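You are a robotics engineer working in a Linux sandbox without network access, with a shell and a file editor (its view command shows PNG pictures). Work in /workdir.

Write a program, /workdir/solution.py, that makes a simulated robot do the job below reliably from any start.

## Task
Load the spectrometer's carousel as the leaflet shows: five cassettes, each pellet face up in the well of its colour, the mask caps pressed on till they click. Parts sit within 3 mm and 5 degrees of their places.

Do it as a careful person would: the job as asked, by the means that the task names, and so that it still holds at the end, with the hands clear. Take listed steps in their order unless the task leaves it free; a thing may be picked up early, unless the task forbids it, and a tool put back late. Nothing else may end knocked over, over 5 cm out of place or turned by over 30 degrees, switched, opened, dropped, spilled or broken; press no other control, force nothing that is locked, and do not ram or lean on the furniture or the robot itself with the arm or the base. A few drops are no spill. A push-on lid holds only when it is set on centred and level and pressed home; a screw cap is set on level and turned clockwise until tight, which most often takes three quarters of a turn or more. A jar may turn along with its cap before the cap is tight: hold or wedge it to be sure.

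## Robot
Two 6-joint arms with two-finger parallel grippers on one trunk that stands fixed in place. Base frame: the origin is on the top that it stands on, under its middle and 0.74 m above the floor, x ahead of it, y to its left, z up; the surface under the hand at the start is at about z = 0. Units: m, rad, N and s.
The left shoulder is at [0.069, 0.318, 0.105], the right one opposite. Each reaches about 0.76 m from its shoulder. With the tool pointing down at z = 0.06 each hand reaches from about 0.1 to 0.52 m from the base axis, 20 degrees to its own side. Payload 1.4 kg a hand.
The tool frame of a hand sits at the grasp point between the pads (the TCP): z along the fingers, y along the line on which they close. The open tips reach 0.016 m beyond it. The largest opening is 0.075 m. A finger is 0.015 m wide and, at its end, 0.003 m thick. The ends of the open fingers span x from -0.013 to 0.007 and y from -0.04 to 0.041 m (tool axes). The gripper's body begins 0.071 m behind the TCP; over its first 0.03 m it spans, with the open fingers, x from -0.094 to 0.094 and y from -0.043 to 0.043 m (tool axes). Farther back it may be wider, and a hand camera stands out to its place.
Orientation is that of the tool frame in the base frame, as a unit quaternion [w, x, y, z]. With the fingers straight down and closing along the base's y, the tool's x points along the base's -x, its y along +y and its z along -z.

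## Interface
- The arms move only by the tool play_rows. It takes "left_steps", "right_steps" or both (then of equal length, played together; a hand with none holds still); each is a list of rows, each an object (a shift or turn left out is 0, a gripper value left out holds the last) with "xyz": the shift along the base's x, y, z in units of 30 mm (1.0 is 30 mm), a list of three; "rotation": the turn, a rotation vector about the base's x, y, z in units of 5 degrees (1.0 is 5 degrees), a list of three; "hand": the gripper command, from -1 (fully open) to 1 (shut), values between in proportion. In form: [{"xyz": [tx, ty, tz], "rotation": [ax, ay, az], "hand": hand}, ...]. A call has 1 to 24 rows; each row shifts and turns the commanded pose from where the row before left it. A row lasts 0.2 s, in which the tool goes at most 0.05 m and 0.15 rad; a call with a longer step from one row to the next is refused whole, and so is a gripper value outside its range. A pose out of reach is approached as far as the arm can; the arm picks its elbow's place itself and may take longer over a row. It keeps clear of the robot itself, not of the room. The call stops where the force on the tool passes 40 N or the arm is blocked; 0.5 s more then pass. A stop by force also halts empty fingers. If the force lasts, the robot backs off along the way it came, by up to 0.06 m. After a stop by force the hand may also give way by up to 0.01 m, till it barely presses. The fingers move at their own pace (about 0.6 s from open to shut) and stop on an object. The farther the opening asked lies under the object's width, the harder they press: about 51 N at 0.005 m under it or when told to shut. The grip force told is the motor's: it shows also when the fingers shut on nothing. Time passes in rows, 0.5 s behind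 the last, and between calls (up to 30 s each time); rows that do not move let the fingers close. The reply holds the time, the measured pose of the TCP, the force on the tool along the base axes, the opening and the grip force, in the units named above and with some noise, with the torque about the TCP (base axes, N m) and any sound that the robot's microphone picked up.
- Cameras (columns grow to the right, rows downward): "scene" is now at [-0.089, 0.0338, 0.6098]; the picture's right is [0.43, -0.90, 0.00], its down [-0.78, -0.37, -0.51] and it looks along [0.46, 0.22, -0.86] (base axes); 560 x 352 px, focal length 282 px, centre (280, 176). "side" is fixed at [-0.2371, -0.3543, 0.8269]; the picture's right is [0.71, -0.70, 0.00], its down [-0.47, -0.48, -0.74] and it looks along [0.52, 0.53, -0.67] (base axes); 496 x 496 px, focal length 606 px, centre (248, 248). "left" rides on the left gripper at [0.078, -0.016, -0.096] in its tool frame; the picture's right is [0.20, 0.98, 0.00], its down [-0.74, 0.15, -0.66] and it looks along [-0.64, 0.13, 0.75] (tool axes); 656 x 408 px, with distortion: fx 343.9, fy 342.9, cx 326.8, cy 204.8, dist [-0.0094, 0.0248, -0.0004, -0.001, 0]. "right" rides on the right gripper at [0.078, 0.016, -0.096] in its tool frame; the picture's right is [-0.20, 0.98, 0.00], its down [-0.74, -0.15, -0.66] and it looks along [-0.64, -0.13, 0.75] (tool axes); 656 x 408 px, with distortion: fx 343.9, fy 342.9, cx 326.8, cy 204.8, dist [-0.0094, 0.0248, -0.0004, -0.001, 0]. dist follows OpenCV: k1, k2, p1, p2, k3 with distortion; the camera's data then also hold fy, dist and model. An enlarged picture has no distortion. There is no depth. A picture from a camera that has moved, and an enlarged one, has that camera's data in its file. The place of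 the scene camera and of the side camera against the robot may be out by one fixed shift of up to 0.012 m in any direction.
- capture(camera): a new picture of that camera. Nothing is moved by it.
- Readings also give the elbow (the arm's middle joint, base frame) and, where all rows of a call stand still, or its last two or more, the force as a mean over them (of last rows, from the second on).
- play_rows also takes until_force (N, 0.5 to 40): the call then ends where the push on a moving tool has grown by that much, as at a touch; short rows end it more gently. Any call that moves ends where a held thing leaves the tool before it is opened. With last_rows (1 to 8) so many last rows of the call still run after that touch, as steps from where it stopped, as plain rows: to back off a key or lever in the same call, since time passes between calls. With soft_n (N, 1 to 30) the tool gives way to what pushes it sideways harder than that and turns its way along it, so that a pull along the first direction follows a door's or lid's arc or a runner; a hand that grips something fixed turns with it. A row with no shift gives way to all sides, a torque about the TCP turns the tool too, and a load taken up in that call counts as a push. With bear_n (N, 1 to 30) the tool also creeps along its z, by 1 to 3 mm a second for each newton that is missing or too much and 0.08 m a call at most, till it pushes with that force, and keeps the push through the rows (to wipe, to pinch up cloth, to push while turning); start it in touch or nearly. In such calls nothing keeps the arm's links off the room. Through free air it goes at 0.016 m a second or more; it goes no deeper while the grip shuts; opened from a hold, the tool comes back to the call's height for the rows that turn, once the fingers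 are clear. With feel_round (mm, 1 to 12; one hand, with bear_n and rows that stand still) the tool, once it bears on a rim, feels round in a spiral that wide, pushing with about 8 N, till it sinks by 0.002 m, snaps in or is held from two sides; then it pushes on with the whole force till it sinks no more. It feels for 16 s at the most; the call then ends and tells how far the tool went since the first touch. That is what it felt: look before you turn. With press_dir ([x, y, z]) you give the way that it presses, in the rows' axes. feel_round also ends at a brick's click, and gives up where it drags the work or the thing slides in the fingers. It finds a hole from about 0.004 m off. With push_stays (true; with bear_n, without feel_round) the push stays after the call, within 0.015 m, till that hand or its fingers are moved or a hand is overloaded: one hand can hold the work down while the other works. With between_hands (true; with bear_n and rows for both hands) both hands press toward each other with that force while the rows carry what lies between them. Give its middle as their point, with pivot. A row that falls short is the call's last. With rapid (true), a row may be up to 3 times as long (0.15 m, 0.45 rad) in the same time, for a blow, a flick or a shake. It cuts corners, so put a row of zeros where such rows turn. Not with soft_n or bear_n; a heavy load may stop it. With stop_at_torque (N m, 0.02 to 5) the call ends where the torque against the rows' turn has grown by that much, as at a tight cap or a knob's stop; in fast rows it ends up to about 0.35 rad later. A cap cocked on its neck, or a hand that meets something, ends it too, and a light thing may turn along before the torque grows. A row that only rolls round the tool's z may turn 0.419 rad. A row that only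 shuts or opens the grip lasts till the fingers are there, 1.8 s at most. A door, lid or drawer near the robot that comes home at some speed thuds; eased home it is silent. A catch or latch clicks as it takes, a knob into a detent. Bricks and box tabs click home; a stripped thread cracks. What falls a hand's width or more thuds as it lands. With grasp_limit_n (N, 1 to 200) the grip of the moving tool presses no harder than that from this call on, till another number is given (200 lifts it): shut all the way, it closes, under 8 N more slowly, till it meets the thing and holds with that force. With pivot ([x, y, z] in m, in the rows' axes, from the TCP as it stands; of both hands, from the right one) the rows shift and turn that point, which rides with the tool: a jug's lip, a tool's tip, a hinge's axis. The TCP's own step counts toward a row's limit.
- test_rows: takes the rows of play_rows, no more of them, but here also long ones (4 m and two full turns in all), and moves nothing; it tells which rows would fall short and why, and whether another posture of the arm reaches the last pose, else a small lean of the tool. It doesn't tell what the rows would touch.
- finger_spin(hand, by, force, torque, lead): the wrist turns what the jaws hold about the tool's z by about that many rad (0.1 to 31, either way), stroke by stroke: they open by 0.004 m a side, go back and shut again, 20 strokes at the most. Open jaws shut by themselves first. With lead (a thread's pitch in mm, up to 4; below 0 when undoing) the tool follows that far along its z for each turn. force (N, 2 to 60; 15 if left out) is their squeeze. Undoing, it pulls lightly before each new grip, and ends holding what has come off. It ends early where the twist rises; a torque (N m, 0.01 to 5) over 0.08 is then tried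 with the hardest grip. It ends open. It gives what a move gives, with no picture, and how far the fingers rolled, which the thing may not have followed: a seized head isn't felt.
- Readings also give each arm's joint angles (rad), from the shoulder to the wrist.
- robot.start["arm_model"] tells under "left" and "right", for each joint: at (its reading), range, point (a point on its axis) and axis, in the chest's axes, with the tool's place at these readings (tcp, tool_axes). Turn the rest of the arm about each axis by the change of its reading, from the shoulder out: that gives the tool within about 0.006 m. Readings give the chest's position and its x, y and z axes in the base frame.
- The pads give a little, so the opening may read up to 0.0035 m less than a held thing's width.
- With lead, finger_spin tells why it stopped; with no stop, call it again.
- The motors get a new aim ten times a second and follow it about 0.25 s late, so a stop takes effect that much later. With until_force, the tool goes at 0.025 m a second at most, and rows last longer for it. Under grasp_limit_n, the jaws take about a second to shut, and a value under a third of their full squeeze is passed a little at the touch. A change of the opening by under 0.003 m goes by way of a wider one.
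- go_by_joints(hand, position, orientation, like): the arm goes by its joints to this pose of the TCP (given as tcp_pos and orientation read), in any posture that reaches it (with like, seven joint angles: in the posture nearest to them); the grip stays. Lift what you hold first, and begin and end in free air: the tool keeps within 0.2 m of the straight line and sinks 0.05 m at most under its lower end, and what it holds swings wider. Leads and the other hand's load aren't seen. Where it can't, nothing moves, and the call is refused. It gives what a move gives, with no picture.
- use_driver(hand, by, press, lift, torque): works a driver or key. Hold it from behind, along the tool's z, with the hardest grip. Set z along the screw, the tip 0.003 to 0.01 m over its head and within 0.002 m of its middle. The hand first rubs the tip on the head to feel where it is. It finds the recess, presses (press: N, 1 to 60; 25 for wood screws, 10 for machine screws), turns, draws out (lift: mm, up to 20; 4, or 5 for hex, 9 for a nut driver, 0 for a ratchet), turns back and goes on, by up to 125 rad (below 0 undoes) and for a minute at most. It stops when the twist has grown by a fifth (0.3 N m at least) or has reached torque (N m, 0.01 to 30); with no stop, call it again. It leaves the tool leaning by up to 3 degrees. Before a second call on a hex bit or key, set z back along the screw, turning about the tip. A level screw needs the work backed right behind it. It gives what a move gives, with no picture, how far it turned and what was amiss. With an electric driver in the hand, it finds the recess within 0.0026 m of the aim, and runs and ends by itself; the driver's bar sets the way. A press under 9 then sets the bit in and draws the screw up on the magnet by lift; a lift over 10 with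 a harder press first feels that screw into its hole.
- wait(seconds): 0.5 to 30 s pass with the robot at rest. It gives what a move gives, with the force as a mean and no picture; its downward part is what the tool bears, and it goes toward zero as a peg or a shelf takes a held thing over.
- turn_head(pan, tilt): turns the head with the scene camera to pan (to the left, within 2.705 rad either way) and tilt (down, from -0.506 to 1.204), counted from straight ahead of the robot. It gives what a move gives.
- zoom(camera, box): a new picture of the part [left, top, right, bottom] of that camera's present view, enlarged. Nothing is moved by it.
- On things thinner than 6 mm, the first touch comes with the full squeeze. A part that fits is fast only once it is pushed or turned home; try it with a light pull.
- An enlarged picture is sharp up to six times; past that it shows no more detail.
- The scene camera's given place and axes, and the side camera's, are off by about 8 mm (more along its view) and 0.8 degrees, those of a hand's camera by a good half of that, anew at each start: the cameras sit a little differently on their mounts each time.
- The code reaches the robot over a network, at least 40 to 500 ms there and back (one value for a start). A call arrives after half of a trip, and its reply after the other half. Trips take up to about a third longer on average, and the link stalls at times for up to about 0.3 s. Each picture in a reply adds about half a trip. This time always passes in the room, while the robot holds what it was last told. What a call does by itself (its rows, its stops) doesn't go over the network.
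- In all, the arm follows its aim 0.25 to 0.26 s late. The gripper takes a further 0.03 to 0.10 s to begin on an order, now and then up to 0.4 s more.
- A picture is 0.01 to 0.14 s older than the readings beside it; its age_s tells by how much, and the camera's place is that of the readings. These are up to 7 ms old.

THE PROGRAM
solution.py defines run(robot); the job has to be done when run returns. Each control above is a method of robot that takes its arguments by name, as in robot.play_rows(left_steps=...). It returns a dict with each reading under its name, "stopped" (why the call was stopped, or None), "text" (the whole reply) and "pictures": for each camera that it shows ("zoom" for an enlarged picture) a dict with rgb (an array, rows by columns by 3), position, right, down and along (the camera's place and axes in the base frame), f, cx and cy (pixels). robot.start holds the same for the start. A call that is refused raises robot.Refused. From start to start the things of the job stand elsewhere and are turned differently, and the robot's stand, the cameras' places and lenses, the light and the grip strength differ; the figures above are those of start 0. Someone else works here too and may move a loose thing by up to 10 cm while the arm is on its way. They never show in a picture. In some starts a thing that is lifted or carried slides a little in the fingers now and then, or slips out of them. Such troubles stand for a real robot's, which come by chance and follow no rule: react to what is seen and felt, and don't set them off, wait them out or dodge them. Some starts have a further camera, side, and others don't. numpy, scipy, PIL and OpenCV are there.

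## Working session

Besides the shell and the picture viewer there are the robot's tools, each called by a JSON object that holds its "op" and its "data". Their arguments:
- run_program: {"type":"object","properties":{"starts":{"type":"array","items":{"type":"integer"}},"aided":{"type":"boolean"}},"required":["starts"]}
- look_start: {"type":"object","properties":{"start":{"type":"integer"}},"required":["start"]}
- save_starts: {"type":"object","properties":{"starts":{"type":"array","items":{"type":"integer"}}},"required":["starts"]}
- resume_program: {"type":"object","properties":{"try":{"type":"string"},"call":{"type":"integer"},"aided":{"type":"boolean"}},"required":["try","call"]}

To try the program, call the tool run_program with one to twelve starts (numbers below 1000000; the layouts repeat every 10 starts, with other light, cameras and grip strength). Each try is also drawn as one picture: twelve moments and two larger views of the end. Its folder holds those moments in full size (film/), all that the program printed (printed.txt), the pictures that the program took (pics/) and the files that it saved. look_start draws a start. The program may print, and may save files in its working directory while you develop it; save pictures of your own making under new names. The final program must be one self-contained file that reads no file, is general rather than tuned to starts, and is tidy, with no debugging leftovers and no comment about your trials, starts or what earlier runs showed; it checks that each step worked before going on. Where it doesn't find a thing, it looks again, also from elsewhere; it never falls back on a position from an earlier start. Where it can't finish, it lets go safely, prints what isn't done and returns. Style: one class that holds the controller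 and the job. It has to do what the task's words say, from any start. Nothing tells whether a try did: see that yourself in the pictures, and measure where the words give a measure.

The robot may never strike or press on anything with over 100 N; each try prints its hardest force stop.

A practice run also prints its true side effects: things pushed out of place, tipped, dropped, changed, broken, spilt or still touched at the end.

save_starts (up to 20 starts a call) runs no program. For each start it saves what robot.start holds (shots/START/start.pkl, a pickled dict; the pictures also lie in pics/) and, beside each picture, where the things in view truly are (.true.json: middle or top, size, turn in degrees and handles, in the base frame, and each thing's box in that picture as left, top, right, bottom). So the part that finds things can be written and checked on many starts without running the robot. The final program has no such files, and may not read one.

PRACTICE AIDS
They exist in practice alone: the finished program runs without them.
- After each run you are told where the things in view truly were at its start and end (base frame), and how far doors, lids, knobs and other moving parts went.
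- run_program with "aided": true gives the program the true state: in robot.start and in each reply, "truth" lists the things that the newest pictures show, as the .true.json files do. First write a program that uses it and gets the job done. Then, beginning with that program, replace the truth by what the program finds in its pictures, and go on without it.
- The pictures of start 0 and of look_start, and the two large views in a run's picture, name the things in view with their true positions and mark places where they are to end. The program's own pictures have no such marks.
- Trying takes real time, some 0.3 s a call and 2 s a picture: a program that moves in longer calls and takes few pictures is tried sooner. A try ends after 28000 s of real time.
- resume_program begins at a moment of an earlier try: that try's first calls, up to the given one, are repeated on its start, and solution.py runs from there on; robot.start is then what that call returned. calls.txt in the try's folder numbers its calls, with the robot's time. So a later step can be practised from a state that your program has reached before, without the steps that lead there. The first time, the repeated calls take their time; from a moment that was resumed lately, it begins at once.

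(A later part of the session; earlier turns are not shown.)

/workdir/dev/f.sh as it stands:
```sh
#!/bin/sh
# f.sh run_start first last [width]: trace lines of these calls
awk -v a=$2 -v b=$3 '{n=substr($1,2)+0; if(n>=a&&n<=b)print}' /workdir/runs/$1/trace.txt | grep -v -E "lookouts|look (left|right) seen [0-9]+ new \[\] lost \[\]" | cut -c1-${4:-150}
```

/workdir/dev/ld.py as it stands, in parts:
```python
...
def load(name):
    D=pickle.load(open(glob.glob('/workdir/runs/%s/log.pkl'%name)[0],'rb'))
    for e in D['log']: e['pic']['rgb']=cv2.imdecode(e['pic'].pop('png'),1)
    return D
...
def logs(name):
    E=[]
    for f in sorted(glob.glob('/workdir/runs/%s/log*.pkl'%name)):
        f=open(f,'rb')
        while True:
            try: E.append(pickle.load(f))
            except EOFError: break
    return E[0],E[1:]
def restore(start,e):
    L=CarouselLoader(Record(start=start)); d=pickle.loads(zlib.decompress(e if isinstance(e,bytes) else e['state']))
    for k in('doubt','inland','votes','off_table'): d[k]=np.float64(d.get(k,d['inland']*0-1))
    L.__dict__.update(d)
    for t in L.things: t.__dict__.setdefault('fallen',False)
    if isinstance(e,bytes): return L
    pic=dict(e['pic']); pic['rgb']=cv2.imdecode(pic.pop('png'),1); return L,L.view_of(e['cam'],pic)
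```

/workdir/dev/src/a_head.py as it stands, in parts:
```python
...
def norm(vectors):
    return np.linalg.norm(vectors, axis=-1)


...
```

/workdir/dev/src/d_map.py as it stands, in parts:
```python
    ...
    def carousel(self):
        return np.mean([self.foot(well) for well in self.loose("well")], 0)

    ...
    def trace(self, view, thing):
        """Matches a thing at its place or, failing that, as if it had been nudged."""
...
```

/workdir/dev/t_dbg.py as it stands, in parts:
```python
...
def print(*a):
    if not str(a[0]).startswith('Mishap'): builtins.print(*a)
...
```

```bash
cd /workdir/dev; awk -F'[[ ]' '$2>=560 && $2<=1000' ../runs/040_start89/trace.txt | cut -c1-260
```

```text
[562 v74]   settle [-3.2  1.3 -3.4] -> [ 0.1 -0.1  0. ] in 4
[563 v74]   entered [-0.5 -0.2 13.3] (mouth 21)
[567 v74]   settle [-1.6  1.5 -2.4] -> [-0.4 -0.  -0.1] in 3
[568 v74]    ~ play_rows ['heard: snap']
[568 v74]   entered [-0.5 -0.4  0.8] (mouth 8)
[568 v74]   before press: snapped True body truth[ 504. -190.   38.] tilt 0
[570 v74]   seated [-1.8 -0.9 -2. ] snap True F [-1.6, 0.2, 8.7] truth[ 504. -190.   62.] tilt 0
[574 v75]   look right seen 8 new [] lost [] missing []
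[574 v75]   check off [-0.4  0.2] lean [ 0.3 -0.1] q 0.94 truth[ 504. -190.   62.] tilt 0
[574 v75] PICK right cap[ 611.7 -368.2] cost 0.3 lean 0.50 open 69 q [-10.  45.  65.  39.  -8.  -8.]
[574 v75]   lookouts [array([ 4.5, -1.1, 46.4]), array([-25.5,  -1.8,  86.4]), array([-26.4,  33.1,  46.4])] 0.4s
[579 v76]   look right seen 4 new [] lost [] missing []
[579 v76]   sight [ 0. -0.  0.] q 0.91 
[582 v76]   settle [-1.3  2.4 -1.8] -> [1.6 0.1 1.9] in 2
[587 v76]   settle [-2.   2.9 -6.3] -> [-0.4  0.6 -1.1] in 4
[589 v76]   held w 54.0 foot err [-1.   0.  -0.8]
[589 v76] INSERT cap black well[ 453.8 -131.1]
[589 v76]   lookouts [array([-0. , -0. , 50.7]), array([28.2, 36.5, 50.7]), array([-1.8, 35. , 90.7])] 0.2s
[594 v77]   look right seen 8 new [] lost [] missing []
[594 v77]   hold dfoot [ 0.3 -0.4 -0.9] daxis [-0.4  0.   0.2] at [ 451.7 -132.   114.8] 
[595 v77]   settle [-0.5 -0.5 -3.7] -> [-0.2 -0.4 -0.1] in 0
[596 v77]   entered [-1.5 -0.6 12.5] (mouth 21)
[600 v77]   settle [-0.4 -0.5 -0.3] -> [-0.1  0.1 -0. ] in 3
[601 v77]   entered [-0.6 -0.2  2.5] (mouth 8)
[601 v77]   before press: snapped False body truth[ 446. -132.   38.] tilt 0
[603 v77]    ~ play_rows ['heard: snap']
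[603 v77]   seated [-2.5 -0.2 -1.1] snap True F [3.6, 1.4, 10.5] 
[607 v78]   look right seen 8 new [] lost [] missing []
[607 v78]   check off [-0.1 -0.2] lean [ 0.5 -0. ] q 0.92 
[607 v78] PICK right cap[ 657.8 -281.3] cost 2.0 lean 0.60 open 69 q [ -2.  52.  55.  39. -16. -18.]
[607 v78]   lookouts [array([ 4.5, -0.4, 49.3]), array([-11.3, -43.7,  49.3]), array([-23.6, -10.9,  89.3])] 0.2s
[612 v79]   look right seen 3 new [] lost [] missing []
[612 v79]   sight [ 0. -0.  0.] q 0.99 
[614 v79]   settle [-1.7 -1.8 -3.1] -> [ 0.7  1.7 -1.7] in 1
[618 v79]   settle [-7.8 -1.2 -9.6] -> [ 0.1 -0.2 -0.7] in 3
[620 v79]   held w 53.8 foot err [-0.2 -0.  -0.6]
[620 v79] INSERT cap white well[ 474.3 -262.7]
[620 v79]   lookouts [array([-0. ,  0. , 50.7]), array([20.6, 41.2, 50.7]), array([-29.1,  -7.3,  90.7])] 0.3s
[625 v80]   look right seen 5 new [] lost [] missing []
[625 v80]   hold dfoot [ 1.5 -0.3 -1.1] daxis [-2.7  0.   2. ] at [ 472.  -266.2  113.3] 
[628 v80]   settle [-1.5  1.  -2.2] -> [-0.2 -0.3 -0.1] in 2
[629 v80]   entered [-0.7  0.1 15.7] (mouth 21)
[631 v80]   settle [-1.2  0.2 -2.9] -> [-0.1 -0.1 -0.1] in 1
[632 v80]   entered [ 0.5 -0.2  7.8] (mouth 8)
[632 v80]   before press: snapped False body truth[ 466. -264.   38.] tilt 0
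[637 v80]    !! stopped in row 4 (right hand): the arm was blocked; the commanded pose is now the measured one | []
[637 v80]    ## play_rows ['stops so far: 1', 'stopped in row 4 (right hand): the arm was blocked; the commanded pose is now the measured one']
[639 v80]   seated [ 4.8 -1.1  8.3] snap False F [0.8, 0.3, 1.7] 
[639 v80] RECOVER RuntimeError: the right arm stopped: stopped in row 4 (right hand): the arm was blocked; the commanded pose is now the measured one
[640 v80] INSERT cap white well[ 474.2 -262.7]
[640 v80]   lookouts [array([-0. ,  0. , 50.7]), array([20.6, 41.2, 50.7]), array([-29.1,  -7.3,  90.7])] 0.3s
[645 v81]   look right seen 4 new [] lost [] missing []
[650 v82]   look right seen 5 new [] lost [] missing []
[650 v82]   hold dfoot [ 1.   0.3 -1. ] daxis [-2.   0.   1.6] at [ 492.5 -223.6  106.9] truth[ 504. -190.   62.] tilt 0
[652 v82]   settle [-0.7  1.5 -1.7] -> [ 0.1 -0.2  0. ] in 1
[653 v82]   entered [-1.  -0.2 14.7] (mouth 21)
[659 v82]   settle [-0.9  1.6 -2.5] -> [0.  0.3 0. ] in 5
[660 v82]   entered [-0.5 -0.2  6.3] (mouth 8)
[660 v82]   before press: snapped False body truth[ 467. -264.   38.] tilt 0
[661 v82]    ~ play_rows ['heard: snap']
[663 v82]   seated [-3.3 -1.3 -2.2] snap True F [1.4, 0.2, 9.3] 
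[667 v83]   look right seen 5 new [] lost [] missing []
[667 v83]   check off [ 0.5 -0.1] lean [ 0.3 -0. ] q 0.94 
[667 v83] PICK right cap[ 742.2 -342.4] cost 5.4 lean 0.90 open 69 q [-5. 59. 52. 15. -3.  1.] ASIDE
[667 v83]   lookouts [array([ 4.5, -0.7, 60. ]), array([-22.7,  36.5,  60. ]), array([-28.2, -33.3,  60. ])] 0.1s
[672 v84]   look right seen 2 new [] lost [] missing []
[672 v84]   sight [ 0.2 -0.1  0. ] q 0.96 
[674 v84]   settle [-0.7  0.7 -5.3] -> [ 0.3 -0.  -1. ] in 1
[679 v84]   settle [-0.2  1.5 -2.4] -> [0.4 0.1 0.4] in 4
[681 v84]   held w 54.0 foot err [ 0.6  0.  -0.1]
[681 v84] ASIDE
[681 v84]   spot [ 560. -390.    0.] axis [0. 0. 1.] fall 0.00 lean 0.90 0.5s
[686 v85]   look right seen 0 new [] lost [] missing []
[692 v86]   look right seen 2 new [] lost [] missing []
[692 v86] PICK right cap[ 560.9 -389.6] cost 0.1 lean 0.30 open 69 q [-12.  45.  63.  53.  -3.   1.]
[692 v86]   lookouts [array([-0.,  0., 46.]), array([-29.4,   6. ,  86. ]), array([-36.4, -28.3,  46. ])] 0.1s
[697 v87]   look right seen 2 new [] lost [] missing []
[697 v87]   sight [-0.4  0.2  0. ] q 0.88 
[699 v87]   settle [ 1.1 -1.2  3.6] -> [-0.   0.6 -0.4] in 1
[702 v87]   settle [ 0.  -1.5 -3. ] -> [ 1.3 -0.1 -0.6] in 2
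[704 v87]   held w 53.8 foot err [ 1.1 -0.  -0.9]
[704 v87] INSERT cap green well[ 380.2 -168.5]
[704 v87]   lookouts [array([25.5, 15.8, 50.7]), array([-0. , -0. , 90.7]), array([ 18.5, -29.7,  50.7])] 0.3s
[706 v87]    !! stopped in row 15 (right hand): the held thing left the tool; the commanded pose is now the measured one | []
[706 v87]    ## play_rows ['stopped in row 15 (right hand): the held thing left the tool; the commanded pose is now the measured one']
[708 v87] RECOVER RuntimeError: the right arm stopped: stopped in row 15 (right hand): the held thing left the tool; the commanded pose is now the measured one
[708 v87] EXPLORE ['cap']
[714 v88]   look right seen 8 new [] lost [] missing ['cap']
[714 v88] EXPLORE ['cap']
[719 v89]   look right seen 8 new [] lost [] missing ['cap']
[719 v89] EXPLORE ['cap']
[729 v90]   look scene seen 0 new  lost [] missing ['cap']
[731 v91]   look scene seen 1 new  lost [] missing ['cap']
[733 v92]   look scene seen 0 new  lost [] missing ['cap']
[735 v93]   look scene seen 10 new  lost [] missing ['cap']
[737 v94]   look scene seen 10 new  lost [] missing ['cap']
[739 v95]   look scene seen 0 new  lost [] missing ['cap']
[741 v96]   look scene seen 0 new  lost [] missing ['cap']
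[743 v97]   look scene seen 0 new  lost [] missing ['cap']
[745 v98]   look scene seen 0 new  lost [] missing ['cap']
[747 v99]   look scene seen 0 new  lost [] missing ['cap']
[749 v100]   look scene seen 0 new  lost [] missing ['cap']
[750 v100] EXPLORE ['cap']
[755 v101]   look right seen 1 new [] lost [] missing ['cap']
[755 v101] EXPLORE ['cap']
[755 v101] CALIBRATE left
[764 v102]   look left seen 8 new [] lost [] missing ['cap']
[769 v103]   look left seen 7 new [] lost [] missing ['cap']
[774 v104]   look left seen 5 new [] lost [] missing ['cap']
[779 v105]   look left seen 7 new [] lost [] missing ['cap']
[779 v105]   base [-6.2 -0.2  0.8] off [-0.5 -0.1 -0.3 -3.3 -1.2  0.7] mount [ 3.   3.5 -1.4]
[784 v106]   look left seen 0 new [] lost [] missing ['cap']
[784 v106] EXPLORE ['cap']
[789 v107]   look left seen 0 new [] lost [] missing ['cap']
[789 v107] EXPLORE ['cap']
[799 v108]   look right seen 8 new [] lost [] missing ['cap']
[799 v108] DRAG right cap[ 774.5 -438.3] cost 17.4 lean 1.15 open 0 q [-12.  69.  49.  -6. -13. -93.] F3 stroke [-39.1   8.3  -0. ] 
[799 v108]   lookouts [array([ 3. , -1.2, 73.9]), array([-43. ,   1.8,  73.9]), array([-17.9, -22.7, 113.9])] 0.1s
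[805 v109]   look right seen 1 new [] lost [] missing ['cap']
[805 v109]   sight [ 0.6 -0.2  0. ] q 0.97 
[807 v109]   settle [ 0.9  0.3 -5.9] -> [1.  1.2 1. ] in 1
[809 v109]   dragged 
[809 v109] DRAG right cap[ 747.7 -432.7] cost 16.7 lean 1.00 open 0 q [-12.  63.  53.   5. -12. -95.] F3 stroke [-39.1   8.3  -0. ] 
[809 v109]   lookouts [array([ 2.9, -1.1, 66.6]), array([-17.3, -23.2, 106.6]), array([-43.2,   0.4,  66.6])] 0.1s
[814 v110]   look right seen 1 new [] lost [] missing ['cap']
[814 v110]   sight [-11.4   2.    0. ] q 0.93 
[816 v110]   settle [-0.3 -0.1 -6.2] -> [ 0.2 -0.2  0.9] in 1
[818 v110]   dragged 
[818 v110] PICK right cap[ 708.9 -424.9] cost 5.1 lean 0.90 open 69 q [-13.  52.  64.  10.  -3.   1.] ASIDE
[818 v110]   lookouts [array([ 4.3, -1.4, 53.8]), array([-17.8,  39.1,  53.8]), array([-32.4, -29.3,  53.8])] 0.1s
[824 v111]   look right seen 1 new [] lost [] missing ['cap']
[824 v111]   sight [-11.8  -0.    0. ] q 0.96 
[824 v111] RECOVER RuntimeError: a cap needs another grasp
[825 v111] PICK right cap[ 697.2 -424.9] cost 5.3 lean 0.90 open 69 q [-7. 56. 57. 20. 25. 26.] ASIDE
[825 v111]   lookouts [array([ 4.4, -0.9, 54.4]), array([ 6.1, 45.2, 54.4]), array([-41.4,  -6.3,  54.4])] 0.1s
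[830 v112]   look right seen 1 new [] lost [] missing ['cap']
[830 v112]   sight [0.3 0.3 0. ] q 0.96 
[831 v112]   settle [ 1.2 -2.3  0.5] -> [ 1.2 -2.3  0.5] in 0
[834 v112]   settle [-4.9 -0.6 -7.6] -> [ 0.5 -1.4 -0.5] in 2
[836 v112]   held w 54.0 foot err [ 0.6  0.  -1.4]
[836 v112] ASIDE
[836 v112]   spot [ 520. -410.    0.] axis [0. 0. 1.] fall 0.00 lean 0.90 0.8s
[841 v113]   look right seen 0 new [] lost [] missing ['cap']
[847 v114]   look right seen 1 new [] lost [] missing ['cap']
[847 v114] PICK right cap[ 520.  -409.1] cost 0.1 lean 0.30 open 69 q [-15.  36.  78.  46.  -3.   1.]
[847 v114]   lookouts [array([-0.,  0., 46.]), array([-29. ,   7.7,  86. ]), array([ 9. , 33.8, 86. ])] 0.1s
[852 v115]   look right seen 1 new [] lost [] missing ['cap']
[852 v115]   sight [-0.4 -0.   0. ] q 0.87 
[855 v115]   settle [-0.6  1.3 -3.3] -> [-0.   0.2 -1.1] in 2
[859 v115]   settle [ 1.1  1.1 -1.2] -> [-0.3 -0.  -0.5] in 3
[861 v115]   held w 53.6 foot err [-1.2  0.  -0.7]
[861 v115] INSERT cap green well[ 380.2 -168.4]
[861 v115]   lookouts [array([29.4,  6.2, 50.7]), array([-0. , -0. , 90.7]), array([  7.2, -34.2,  50.7])] 0.2s
[866 v116]   look right seen 3 new [] lost [] missing ['cap']
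[866 v116]   hold dfoot [ 0.  -0.4 -0.5] daxis [-0.1  0.   0. ] at [ 408.6 -165.4  111.6] 
[869 v116]   settle [-0.5 -1.5 -1.8] -> [0.3 0.  0. ] in 2
[870 v116]   entered [-0.6  0.4 14.7] (mouth 21)
[875 v116]   settle [-1.2 -1.8 -1.9] -> [ 0.5 -0.3  0.1] in 4
[876 v116]   entered [ 1.  -0.1  8.5] (mouth 8)
[876 v116]   before press: snapped False body truth[ 372. -170.   38.] tilt 0
[881 v116]    ~ play_rows ['heard: snap']
[881 v116]    !! stopped in row 3 (right hand): the force on the tool passed its limit at 40 N (the readings are from after the stop); the commanded pose is now the measured one | ['heard: snap']
[881 v116]    ?? "clock: 1565.8\nleft_tcp_pos: [0.1742, 0.2483, 0.1628]\nleft_orientation: [0.129, 0.194, 0.972, -0.031]\nleft_ft_force: [0.3, 1.6, -0.8]\nleft_mean force: [1.08, -0.39, 0.78]\nleft_torque: [0.0, 0.0, 0.0]\nleft_opening: 0.075\nleft_finger_forc
[881 v116]    ## play_rows ['stopped in row 3 (right hand): the force on the tool passed its limit at 40 N (the readings are from after the stop); the commanded pose is now the measured one']
[883 v116]   seated [-1.3  0.2  0.4] snap True F [0.3, 0.3, 0.0] 
[883 v116] RECOVER RuntimeError: the right arm stopped: stopped in row 3 (right hand): the force on the tool passed its limit at 40 N (the readings are from after the stop); the commanded pose is now the measured one
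[884 v116] INSERT cap green well[ 380.2 -168.4]
[884 v116]   lookouts [array([29.4,  6.2, 50.7]), array([-0. , -0. , 90.7]), array([  7.2, -34.2,  50.7])] 0.2s
[889 v117]   look right seen 3 new [] lost [] missing ['cap']
[894 v118]   look right seen 3 new [] lost [] missing ['cap']
[899 v119]   look right seen 5 new [] lost [] missing ['cap']
[899 v119]   hold dfoot [-0.2 -0.  -0.5] daxis [ 0.  0. -0.] at [ 383.5 -201.5  108.8] 
[906 v119]   settle [-3.2 -2.6 -4.6] -> [-0.4  0.4 -0. ] in 6
[907 v119]   entered [-0.4  0.  14.4] (mouth 21)
[913 v119]   settle [-0.7 -1.3 -4.3] -> [0.  0.3 0. ] in 5
[914 v119]   entered [-0.8 -0.2  1.4] (mouth 8)
[914 v119]   before press: snapped False body truth[ 372. -170.   38.] tilt 0
[918 v119]   seated [-3.5 -2.4 -3.3] snap False F [-1.7, -0.7, 21.2] 
[919 v119]   before press: snapped False body truth[ 372. -170.   38.] tilt 0
[923 v119]   seated [-6.1 -1.6 -4.4] snap False F [1.0, 0.4, 22.7] 
[927 v120]   look right seen 8 new [] lost [] missing ['cap']
[927 v120]   check off [-0.3  0.5] lean [ 0.2 -0. ] q 0.94 
[927 v120] EXPLORE ['cap']
[933 v121]   look right seen 0 new [] lost [] missing ['cap']
[933 v121] EXPLORE ['cap']
[944 v122]   look scene seen 0 new  lost [] missing ['cap']
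[946 v123]   look scene seen 1 new  lost [] missing ['cap']
[948 v124]   look scene seen 0 new  lost [] missing ['cap']
[950 v125]   look scene seen 7 new  lost [] missing ['cap']
[952 v126]   look scene seen 8 new  lost [] missing ['cap']
[954 v127]   look scene seen 0 new  lost [] missing ['cap']
[956 v128]   look scene seen 0 new  lost [] missing ['cap']
[958 v129]   look scene seen 0 new  lost [] missing ['cap']
[960 v130]   look scene seen 0 new  lost [] missing ['cap']
[962 v131]   look scene seen 0 new  lost [] missing ['cap']
[964 v132]   look scene seen 0 new  lost [] missing ['cap']
[965 v132] EXPLORE ['cap']
[970 v133]   look left seen 0 new [] lost [] missing ['cap']
[970 v133] EXPLORE ['cap']
[976 v134]   look left seen 3 new [] lost [] missing ['cap']
[976 v134] EXPLORE ['cap']
[986 v135]   look right seen 1 new [] lost [] missing ['cap']
[986 v135] EXPLORE ['cap']
[995 v136]   look left seen 0 new [] lost [] missing ['cap']
[995 v136] EXPLORE ['cap']
[1000 v137]   look left seen 0 new [] lost [] missing ['cap']
[1000 v137] EXPLORE ['cap']
```

```bash
cd /workdir/dev; ./f.sh 040_start81 328 420 200; cat tv.py; cat ld.py
```

```text
[328 v56]   dragged truth[785. 413.  16.] tilt 0
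[328 v56] DRAG left body[767.6 415.8] cost 20.7 lean 1.15 open 0 q [ 14.  71.  45.  -2.   9. -85.] F3 stroke [-39.5  -6.1  -0. ] truth[785. 413.  16.] tilt 0
[333 v57]   sight [21.6  3.4  0. ] q 0.84 truth[785. 413.  16.] tilt 0
[333 v57] RECOVER RuntimeError: a body needs another stroke
[333 v57] DRAG left body[789.3 419.2] cost 26.1 lean 1.30 open 0 q [ 13.  69.  57. -21.   3. -89.] F0 stroke [-39.5  -6.1  -0. ] truth[785. 413.  16.] tilt 0
[338 v58]   sight [0.5 0.1 0. ] q 0.85 truth[785. 413.  16.] tilt 0
[342 v58]   settle [-0.6 -0.9 -5.3] -> [-0.1  1.6  0.9] in 3
[344 v58]   dragged truth[769. 411.  16.] tilt 0
[344 v58] DRAG left body[762.1 415. ] cost 22.2 lean 1.15 open 0 q [ 12.  67.  53.  -6.   2. -88.] F3 stroke [-39.5  -6.1  -0. ] truth[769. 411.  16.] tilt 0
[349 v59]   sight [10.5  2.1  0. ] q 0.88 truth[769. 411.  16.] tilt 0
[352 v59]   settle [-0.4  0.9 -5.7] -> [1.  0.5 0.1] in 2
[354 v59]   dragged truth[729. 402.  16.] tilt 0
[354 v59] DRAG left body[744.9 412.9] cost 19.5 lean 1.15 open 0 q [ 14.  64.  58.  -2.  34. 109.] F3 stroke [-39.2   7.7  -0. ] truth[729. 402.  16.] tilt 0
[360 v60]   sight [-11.3  -4.5   0. ] q 0.91 truth[729. 402.  16.] tilt 0
[361 v60]   settle [-0.4  0.9 -0.3] -> [-0.4  0.9 -0.3] in 0
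[363 v60]   dragged truth[690. 406.  16.] tilt 0
[363 v60] PICK left body[706.1 413.8] cost 10.9 lean 0.80 open 59 q [11. 60. 46. 29.  7.  9.] ASIDE
[369 v61]   sight [-11.2  -1.6   0. ] q 0.84 truth[690. 406.  16.] tilt 0
[374 v61]   settle [-1.3  0.5 -2.8] -> [-0.3  0.1 -0.3] in 4
[377 v61]   settle [-0.7  1.2 -2.3] -> [-0.3  0.1 -0.3] in 2
[379 v61]   held w 50.7 foot err [0.4 0.  0.9]
[379 v61] ASIDE
[379 v61]   spot [550. 410.   0.] axis [0. 0. 1.] fall 0.00 lean 0.80 0.4s
[390 v63] PICK left body[549.1 409.4] cost 0.4 lean 0.40 open 66 q [11. 39. 74. 44. -1.  0.]
[395 v64]   sight [-0.2  0.   0. ] q 0.96 truth[544. 404.  16.] tilt 0
[396 v64]   settle [1.6 0.3 0.1] -> [1.6 0.3 0.1] in 0
[399 v64]   settle [ 0.2  0.9 -1. ] -> [-0.2  0.  -0.3] in 2
[401 v64]    !! stopped in row 9 (left hand): the held thing left the tool; the commanded pose is now the measured one | []
[401 v64]    ## play_rows ['stopped in row 9 (left hand): the held thing left the tool; the commanded pose is now the measured one']
[403 v64] RECOVER RuntimeError: the left arm stopped: stopped in row 9 (left hand): the held thing left the tool; the commanded pose is now the measured one
[403 v64] EXPLORE ['body']
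[409 v65]   look left seen 5 new ['body[553.7 413.4]'] lost [] missing ['body']
[409 v65] EXPLORE ['body']
[420 v66]   look scene seen 5 new  lost [] missing ['body']
"""tv.py run view... [-k kind] [-d]: replays views (numbered from 1 as in trace.txt)"""
from ld import *
a=sys.argv[1:]; kinds=a[a.index('-k')+1].split(',') if '-k' in a else []
start,E=logs(a[0]); ims=[]
for i in [int(x) for x in a[1:] if x.isdigit()]:
    L,v=restore(start,E[i-1]); things=list(L.things); L.observe(v,L.missing() or ORDER if '-d' in a else ()); F=[Record(kind=x.kind,foot=L.foot(x),top=L.top(x),axis=x.axis,quality=x.fit.quality) for x in v.seen]
    for x in things:
        if x.kind in kinds and x not in v.seen:
            pts,_,_,sh=L.outline(v,x.kind,L.foot(x),x.axis); scr=v.screens+[L.cylinder(o) for o in things if o is not x]; share=np.mean(sh&~L.shadowed(v,pts,scr))
            if sh.mean()>.1:
                f=L.fit(v,x.kind,L.foot(x),x.axis,scr); print(i,x.kind,x.colour,L.foot(x)*1e3,'shown %.2f share %.2f'%(sh.mean(),share),f and ('q %.2f'%f.quality,L.colour_of(v,f,scr,x.colour),(f.top-L.top(x))*1e3,'s %.1f'%L.correct(v,L.top(x),f.top,f.spread,x.slot,True)))
    if v.camera in SIDE and L.held[v.camera]:
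        f=L.fit(v,L.held[v.camera].part.kind,*L.held_pose(v.camera),lean=.06); F+=[f] if f else []
    im=draw(L,v,F); cv2.putText(im,str(i),(5,20),0,.7,(0,255,255),2); ims.append(im)
cv2.imwrite('/tmp/a.png',grid(ims,min(3,len(ims))))
import pickle,glob,json,time,sys,os
sys.path.insert(0,'/workdir/dev')
exec(compile(''.join(open(f).read() for f in sorted(glob.glob('/workdir/dev/src/*.py'))),'/workdir/solution.py','exec'))
from plot import grid
np.set_printoptions(precision=1,suppress=True,linewidth=200)
def load(name):
    D=pickle.load(open(glob.glob('/workdir/runs/%s/log.pkl'%name)[0],'rb'))
    for e in D['log']: e['pic']['rgb']=cv2.imdecode(e['pic'].pop('png'),1)
    return D
def draw(L,view,fits,k=1,lab=None):
    im=cv2.resize(view.rgb[:,:,::-1].copy(),None,fx=k,fy=k)
    im[cv2.resize(cv2.morphologyEx(view.covered,cv2.MORPH_GRADIENT,np.ones((2,2))),None,fx=k,fy=k)>0]=(0,255,0)
    for f in fits:
        _,px,_,sh=L.outline(view,f.kind,f.foot,f.axis); col={'well':(255,255,0),'body':(255,255,255),'support':(0,255,0),'pellet':(255,0,255),'cap':(0,0,255)}[f.kind]
        for p in px[sh]: cv2.circle(im,tuple(np.int32((p+.5)*k)),0 if k<2 else 1,col,-1)
        cv2.putText(im,'%s%d'%(f.kind[0],f.quality*100) if lab is None else lab(f),tuple(np.int32(L.project(view,f.top)[0]*k)),0,.45,col,1)
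    return im
import zlib
def logs(name):
    E=[]
    for f in sorted(glob.glob('/workdir/runs/%s/log*.pkl'%name)):
        f=open(f,'rb')
        while True:
            try: E.append(pickle.load(f))
            except EOFError: break
    return E[0],E[1:]
def restore(start,e):
    L=CarouselLoader(Record(start=start)); d=pickle.loads(zlib.decompress(e if isinstance(e,bytes) else e['state']))
    for k in('doubt','inland','votes','off_table'): d[k]=np.float64(d.get(k,d['inland']*0-1))
    L.__dict__.update(d)
    for t in L.things: t.__dict__.setdefault('fallen',False)
    if isinstance(e,bytes): return L
    pic=dict(e['pic']); pic['rgb']=cv2.imdecode(pic.pop('png'),1); return L,L.view_of(e['cam'],pic)
```

View /workdir/runs/040_start89/film.png

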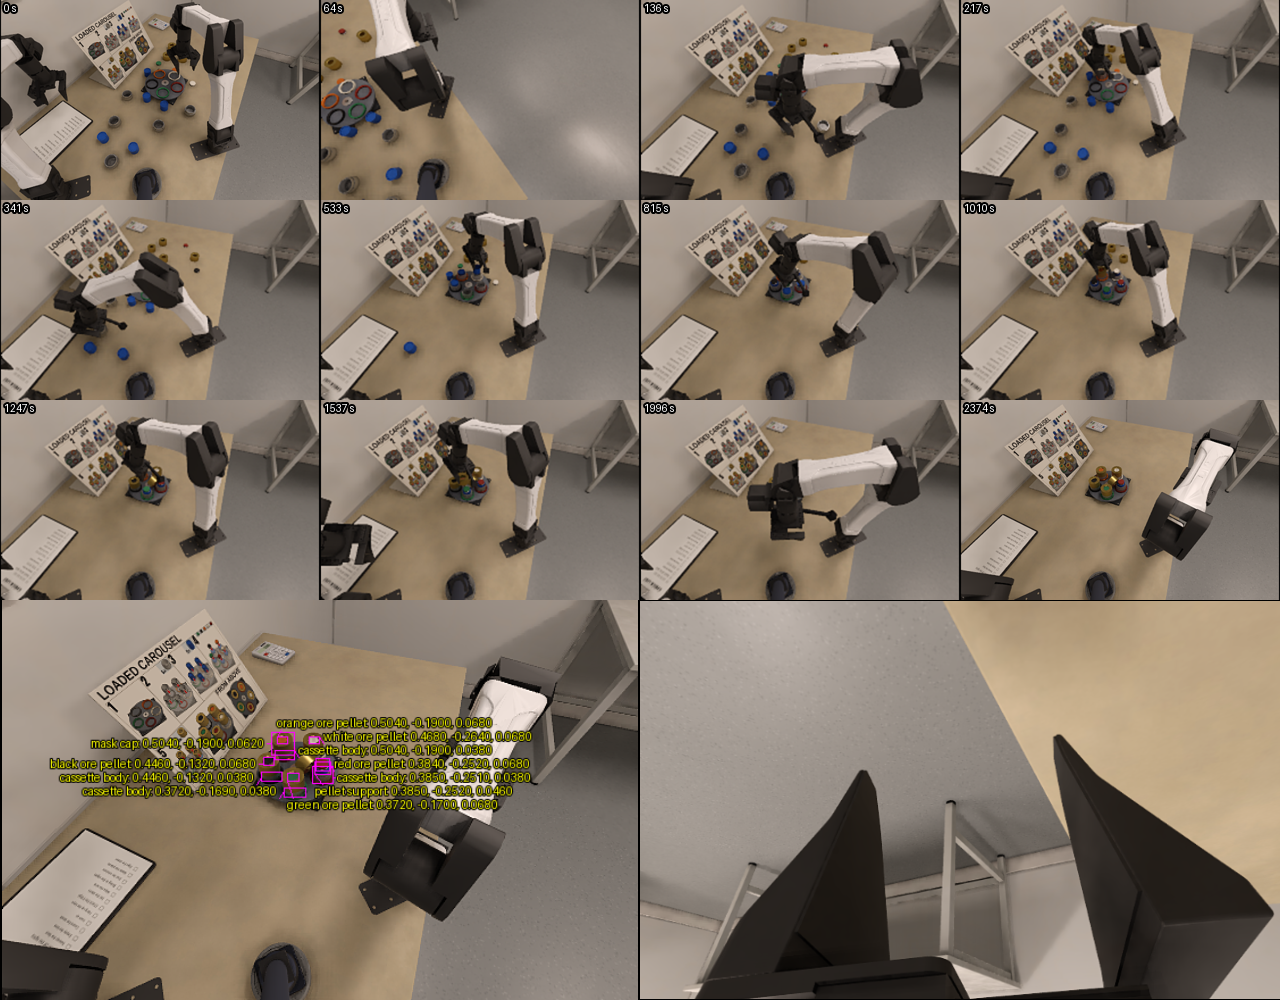

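View /workdir/runs/040_start81/film.png

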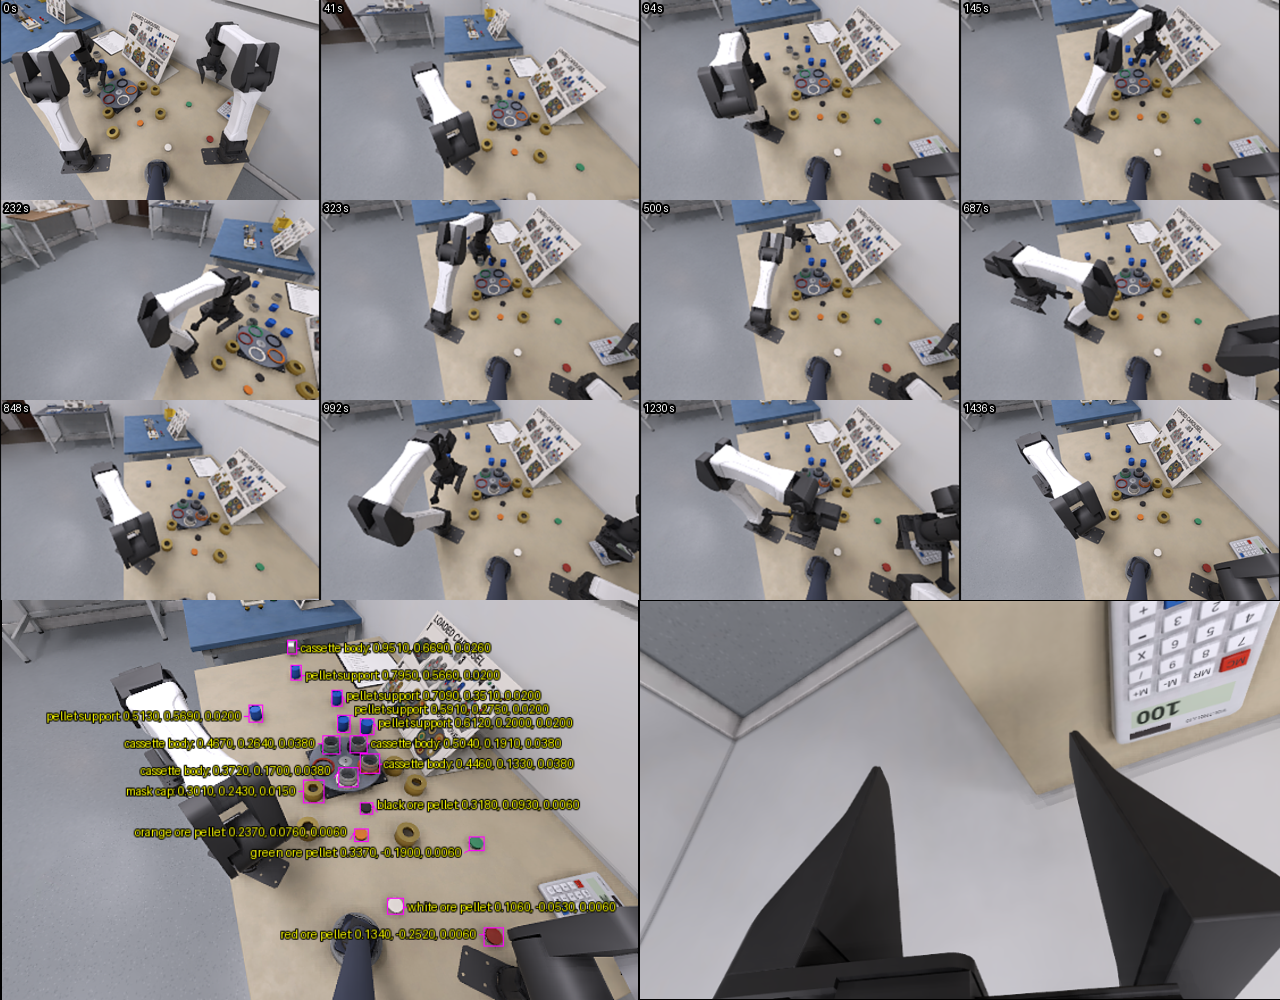

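```bash
cd /workdir/dev; export OMP_NUM_THREADS=1 OPENBLAS_NUM_THREADS=1; python3 tv.py 040_start89 88 89 108 116 117 120; cat calls.py; cat t_h3.py; grep -l "left the tool" ../runs/*/trace.txt | tr '\n' ' '; du -sh ../runs; df -h /workdir | tail -1
```

```text
"""calls.py run a b arm: joint readings and true tcp for play_rows calls"""
from ld import *
start,E=logs(sys.argv[1]); a,b=map(int,sys.argv[2:4]); arm=sys.argv[4]
e=[e for e in E if e['call']<=b][-1]; L,v=restore(start,e); L.observe(v)
C=pickle.load(open('/workdir/runs/%s/calls.pkl'%sys.argv[1],'rb'))
for n,tag,rows,r,*more in C:
    if a<=n<=b:
        L.reading=r; q=L.joints(arm); p,ax=L.pose(arm)
        print(n,tag,rows,'q',q*1e3,'tcp',p*1e3,'F',np.array(r[arm+'_ft_force']),'w %.1f'%(r[arm+'_opening']*1e3),r['stopped'] or '')
print(L.extra_lag[arm]*1e3)

class Dropper(Debug):
    def __init__(s,robot):
        super().__init__(robot); s.rng=np.random.default_rng(int(abs(sum(robot.start['left_joint angles'])+sum(robot.start['right_joint angles']))*1e4)+SEED)
        s.events=sorted(s.rng.choice(20,NDROPS,replace=False)); s.armed=None; s.say('EVENTS %s'%s.events)
        spy=s.robot; play=spy.__getattr__('play_rows')
        def rows(**k):
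            (key,R),=k.items(); arm=key[:-6]
            if s.armed is None or not s.held[arm] or len(R)<7: return play(**k)
            n=max(1,min(len(R)-4,int(s.armed*(len(R)-3)))); R=[dict(r) for r in R[:n+3]]; s.armed=None; kind=s.held[arm].part.kind
            R[n]['hand']=float(1-2*min(WIDEST,s.reading[arm+'_opening']+.009)/WIDEST)
            play(**{key:R}); r=play(**{key:[{'hand':1.0}]}); r=dict(r); r['stopped']='dropped for practice'; s.reading=r
            s.say('DROP %s from %s carousel %s'%(kind,s.pose(arm)[0]*1e3,s.carousel()*1e3),True); s.dropped=kind; return r
        spy.play_rows=rows; s.dropped=None
    def snap(s):
        rng=s.__dict__.pop('rng'); r=super().snap(); s.rng=rng; return r
    def look(s,*a,**k):
        v=super().look(*a,**k)
        if s.dropped:
            s.say('  after drop '+'; '.join('%s %s'%(np.array(t['centre'])*1e3,t['tilt']) for t in s.robot.truth if t['name'].endswith(s.dropped))); s.dropped=None
        return v
    def insert(s,arm,well):
        if s.events and s.loaded()>=s.events[0]: s.events.pop(0); s.armed=s.rng.uniform(.35,1.1)
        try: super().insert(arm,well)
        finally: s.armed=None
SEED,NDROPS=0,2
Debug=Dropper
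../runs/014_start16/trace.txt ../runs/014_start19/trace.txt ../runs/026_start11/trace.txt ../runs/026_start16/trace.txt ../runs/026_start19/trace.txt ../runs/032_start41/trace.txt ../runs/032_start47/trace.txt ../runs/032_start56/trace.txt ../runs/036_start64/trace.txt ../runs/036_start66/trace.txt ../runs/037_start66/trace.txt ../runs/037_start78/trace.txt ../runs/040_start81/trace.txt ../runs/040_start82/trace.txt ../runs/040_start88/trace.txt ../runs/040_start89/trace.txt 5.1G	../runs
/dev/vda        252G  6.8G   75G   9% /
```

View /tmp/a.png

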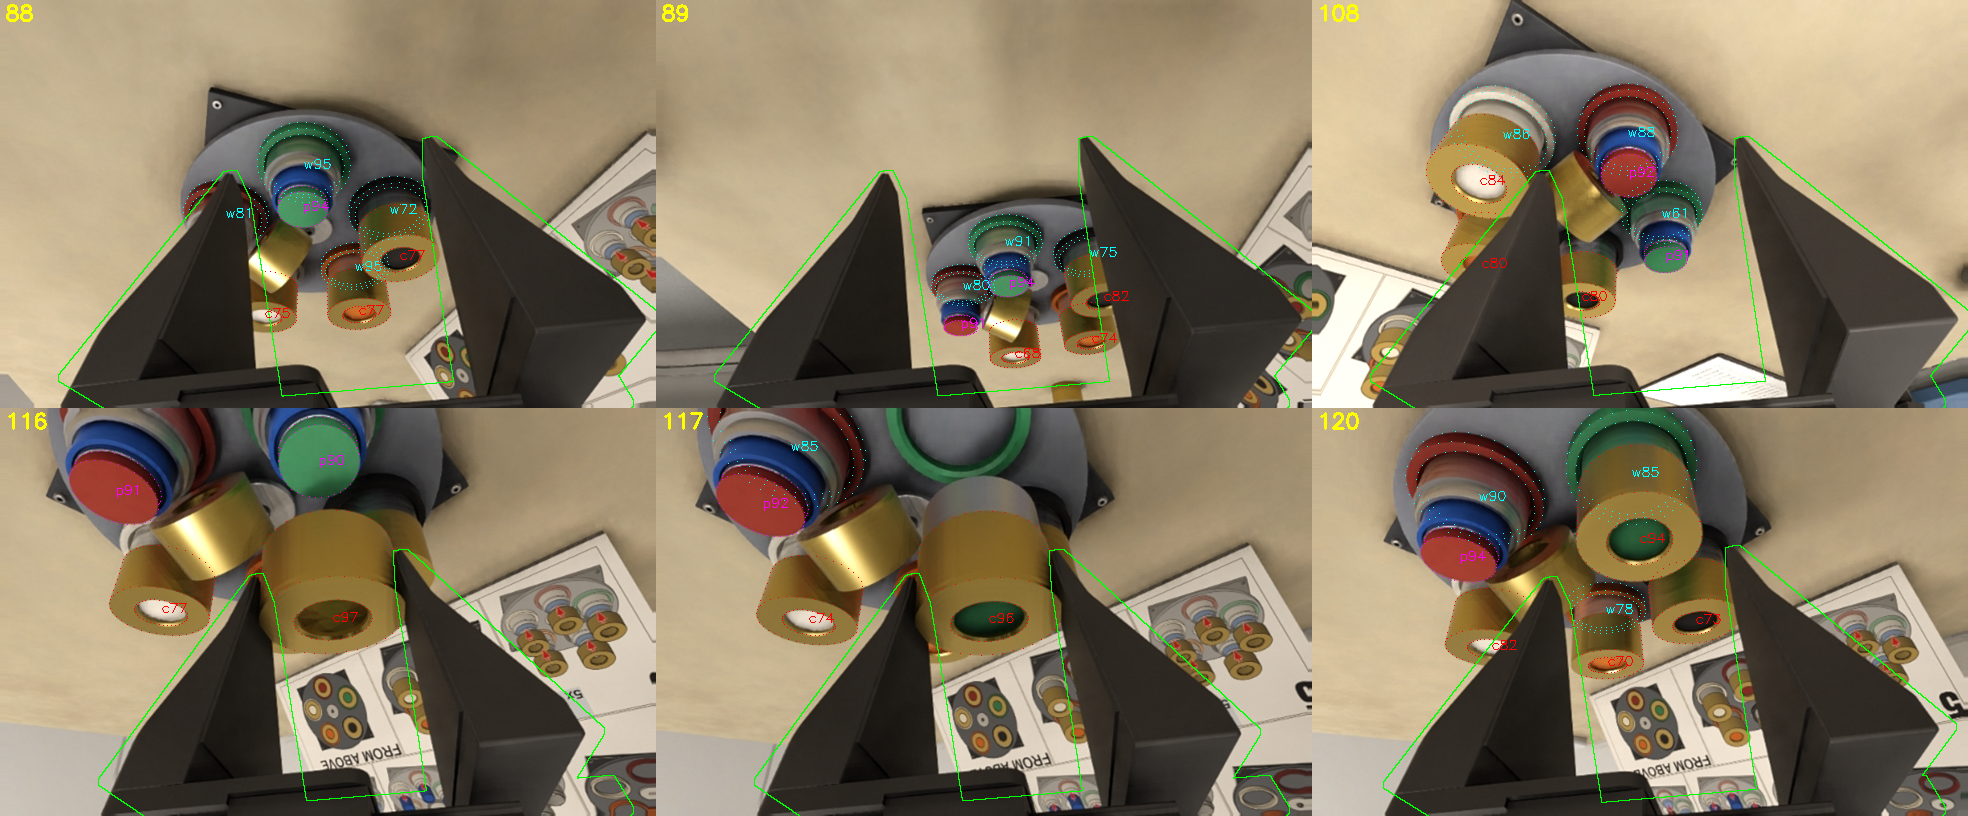

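```bash
cd /workdir/dev; export OMP_NUM_THREADS=1 OPENBLAS_NUM_THREADS=1; cat > s1.py <<'E'
from ld import *
for d in sorted(glob.glob('/workdir/runs/0[34]*_start*')):
    n=os.path.basename(d)
    if not os.path.exists(d+'/calls.pkl') or 'left the tool' not in open(d+'/trace.txt').read(): continue
    C=pickle.load(open(d+'/calls.pkl','rb')); start,E=logs(n)
    for i,(k,tag,rows,r,*m) in enumerate(C):
        if r['stopped'] and 'left the tool' in r['stopped']:
            arm='left' if 'left hand' in r['stopped'] else 'right'
            e=[e for e in E if e['call']<=k][-1]; L=restore(start,e['state'])
            j=max(j for j in range(i) if C[j][3][arm+'_opening']>C[j+1][3][arm+'_opening']+.004 and j+1<i)+1
            p0=np.array(C[j][3][arm+'_tcp_pos']); p=np.array(r[arm+'_tcp_pos'])
            print(n,k,tag,'rows',rows,r['stopped'][11:17],'w %.0f'%(C[j][3][arm+'_opening']*1e3),'calls since grip',i-j,'t %.1f'%(r['clock']-C[j][3]['clock']),'moved',(p-p0)*1e3,'from carousel %.0f'%(norm((p-L.carousel())[:2])*1e3))
E
python3 s1.py; grep -h -B1 "before press" ../runs/03[27]_*/trace.txt ../runs/040_*/trace.txt | grep entered | sed 's/.*\[\(.*\)\] (mouth.*/\1/' | awk '{print int($3+100.5)-100}' | sort -n | uniq -c | tr '\n' ';'; python3 calls.py 040_start89 625 640 right; python3 calls.py 040_start89 866 884 right
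```

```text
032_start41 62 insert rows 12 row 9  w 50 calls since grip 2 t 5.9 moved [  54.  -160.3   68. ] from carousel 74
032_start47 223 pick rows 9 row 9  w 51 calls since grip 1 t 2.4 moved [ 4.2 -0.6 74.8] from carousel 383
032_start47 423 pick rows 9 row 9  w 38 calls since grip 1 t 3.0 moved [ 2.5  0.6 72.6] from carousel 471
032_start47 777 pick rows 9 row 9  w 54 calls since grip 1 t 2.8 moved [ 0.4  2.2 59.3] from carousel 243
032_start56 100 pick rows 9 row 9  w 50 calls since grip 1 t 2.5 moved [-0.6 -0.3 59.4] from carousel 132
037_start66 734 pick rows 9 row 9  w 54 calls since grip 1 t 2.3 moved [ 2.  -1.1 56.9] from carousel 570
037_start78 133 insert rows 17 row 10 w 51 calls since grip 2 t 5.6 moved [-207.4  -82.6  123.6] from carousel 65
040_start81 83 insert rows 12 row 9  w 50 calls since grip 2 t 5.1 moved [  51.4 -183.6   66.2] from carousel 55
040_start81 401 pick rows 9 row 9  w 50 calls since grip 1 t 2.4 moved [-1.3  0.6 63.2] from carousel 216
040_start82 244 pick rows 9 row 9  w 50 calls since grip 1 t 2.4 moved [-2.2 -0.3 53.5] from carousel 235
040_start88 242 pick rows 9 row 9  w 51 calls since grip 1 t 3.1 moved [ 1.9  0.2 76.8] from carousel 398
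040_start89 706 insert rows 16 row 15 w 54 calls since grip 2 t 7.3 moved [-163.3  238.2   94.9] from carousel 72
      2 0;     32 1;     59 2;     22 3;     11 4;      1 5;      1 6;      3 7;     10 8;      5 9;626 insert 12 q [  21.    45.  1997.   405.  -196.8 -150. ] tcp [ 463.3 -264.2   95.6] F [1.  0.6 0.1] w 53.8 
627 insert 3 q [  21.    45.  1997.   403.  -195.8 -150. ] tcp [ 463.7 -264.4   95.8] F [ 1.  -0.2 -1.3] w 53.8 
628 insert 3 q [  19.    45.  1997.   401.  -193.8 -150. ] tcp [ 464.2 -265.5   96. ] F [1.6 0.1 0.1] w 53.8 
629 insert 6 q [  21.    65.  1997.   401.  -191.8 -150. ] tcp [ 464.  -265.    88.6] F [-0.5  0.2 -1.5] w 53.8 
630 insert 9 q [  21.    63.  2032.   356.  -191.8 -148. ] tcp [ 463.8 -264.9   81.9] F [ 1.6 -0.4 -0.9] w 53.8 
631 insert 3 q [  21.    63.  2032.   353.  -189.8 -148. ] tcp [ 464.5 -265.2   82.2] F [2.2 0.  0.7] w 53.8 
632 insert 6 q [  21.    68.  2032.   351.  -189.8 -150. ] tcp [ 464.8 -265.2   80.6] F [-4.4 -0.2 -0.6] w 53.8 
633 insert 4 q [  21.    68.  2039.   330.  -191.8 -147. ] tcp [ 467.3 -264.7   80.5] F [ 0.3 -0.3  4. ] w 53.8 
634 insert 3 q [  19.    68.  2039.   332.  -189.8 -147. ] tcp [ 466.9 -265.8   80.2] F [0.4 0.8 5.3] w 53.8 
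635 insert 3 q [  19.    70.  2040.   333.  -184.8 -148. ] tcp [ 466.4 -266.7   78.9] F [ 0.6 -1.1  9.8] w 53.8 
636 insert 3 q [  17.    73.  2042.   339.  -182.8 -150. ] tcp [ 464.6 -267.9   76.4] F [ 0.7 -0.1 15.3] w 53.8 
637 insert 4 q [  16.    72.  2039.   326.  -189.8 -145. ] tcp [ 468.2 -266.9   79.4] F [-1.   0.2  3.6] w 53.8 stopped in row 4 (right hand): the arm was blocked; the commanded pose is now the measured one
640 insert 9 q [  17.    35.  1922.   489.  -193.8 -143. ] tcp [ 464.9 -266.   116.8] F [-1.8 -0.1 -0.1] w 53.8 
[[ 0.   0.   0.   0.   0.   0. ]
 [ 0.   0.7  0.   4.3 -4.1  0. ]
 [ 0.  17.9  0.   7.7  1.8  0. ]]
867 insert 12 q [ 379.    75.  1854.   878.    -4.8  202. ] tcp [ 371.  -171.2   96.4] F [0.8 0.  1.1] w 53.6 
868 insert 3 q [ 377.    75.  1854.   874.    -6.8  202. ] tcp [ 372.  -171.2   96.5] F [ 0.4  0.  -0.9] w 53.6 
869 insert 3 q [ 377.    75.  1854.   874.   -13.8  202. ] tcp [ 371.6 -170.1   96.5] F [ 0.2 -0.6 -1.4] w 53.6 
870 insert 6 q [ 379.   103.  1854.   874.   -13.8  202. ] tcp [ 371.1 -169.6   88.1] F [-0.9 -1.8 -2.1] w 53.6 
871 insert 9 q [ 379.    80.  1901.   826.    -4.8  201. ] tcp [ 370.5 -171.5   83.3] F [ 0.1  0.  -1. ] w 53.6 
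872 insert 3 q [ 380.    80.  1901.   817.   -11.8  201. ] tcp [ 371.9 -169.3   83.6] F [-0.7 -0.6 -0.7] w 53.6 
873 insert 3 q [ 379.    82.  1901.   827.   -10.8  201. ] tcp [ 369.9 -170.7   82.7] F [-1.1 -1.5 -1.2] w 53.6 
874 insert 3 q [ 380.    82.  1901.   827.   -10.8  201. ] tcp [ 369.7 -170.4   82.7] F [-0.9 -1.1 -1.2] w 53.6 
875 insert 3 q [ 380.    80.  1901.   819.    -6.8  201. ] tcp [ 371.8 -170.3   83.5] F [ 0.6 -0.2 -1.1] w 53.6 
876 insert 6 q [ 379.    91.  1895.   824.    -8.8  201. ] tcp [ 372.1 -170.2   81.7] F [-2.5 -0.8  2.1] w 53.6 
877 insert 5 q [ 377.    91.  1899.   817.    -8.8  201. ] tcp [ 372.8 -170.6   80.8] F [2.1 0.1 5.9] w 53.6 
878 insert 3 q [ 377.    91.  1899.   819.    -8.8  199. ] tcp [ 372.4 -170.8   80.8] F [-1.4 -0.1  4.2] w 53.6 
879 insert 3 q [ 379.    91.  1901.   819.    -8.8  201. ] tcp [ 371.6 -170.4   80.2] F [ 1.7 -0.1  8.1] w 53.6 
880 insert 3 q [ 380.    93.  1904.   815.    -8.8  201. ] tcp [ 371.5 -170.    78.9] F [ 2.5  0.1 13.9] w 53.6 
881 insert 3 q [ 380.   103.  1916.   808.   -11.8  204. ] tcp [ 369.4 -170.2   72.8] F [ 0.8 -0.3  2.3] w 53.6 stopped in row 3 (right hand): the force on the tool passed its limit at 40 N (the readings are from after the stop); the commanded pose is now the measured one
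884 insert 9 q [ 380.    89.  1772.   981.   -11.8  204. ] tcp [ 367.4 -171.   112.3] F [ 0.4 -0.1 -2.3] w 53.6 
[[ 0.   0.   0.   0.   0.   0. ]
 [ 0.   0.8  0.   0.1 -0.3  0. ]
 [ 0.   9.9  0.   0.8 -2.6  0. ]]
```

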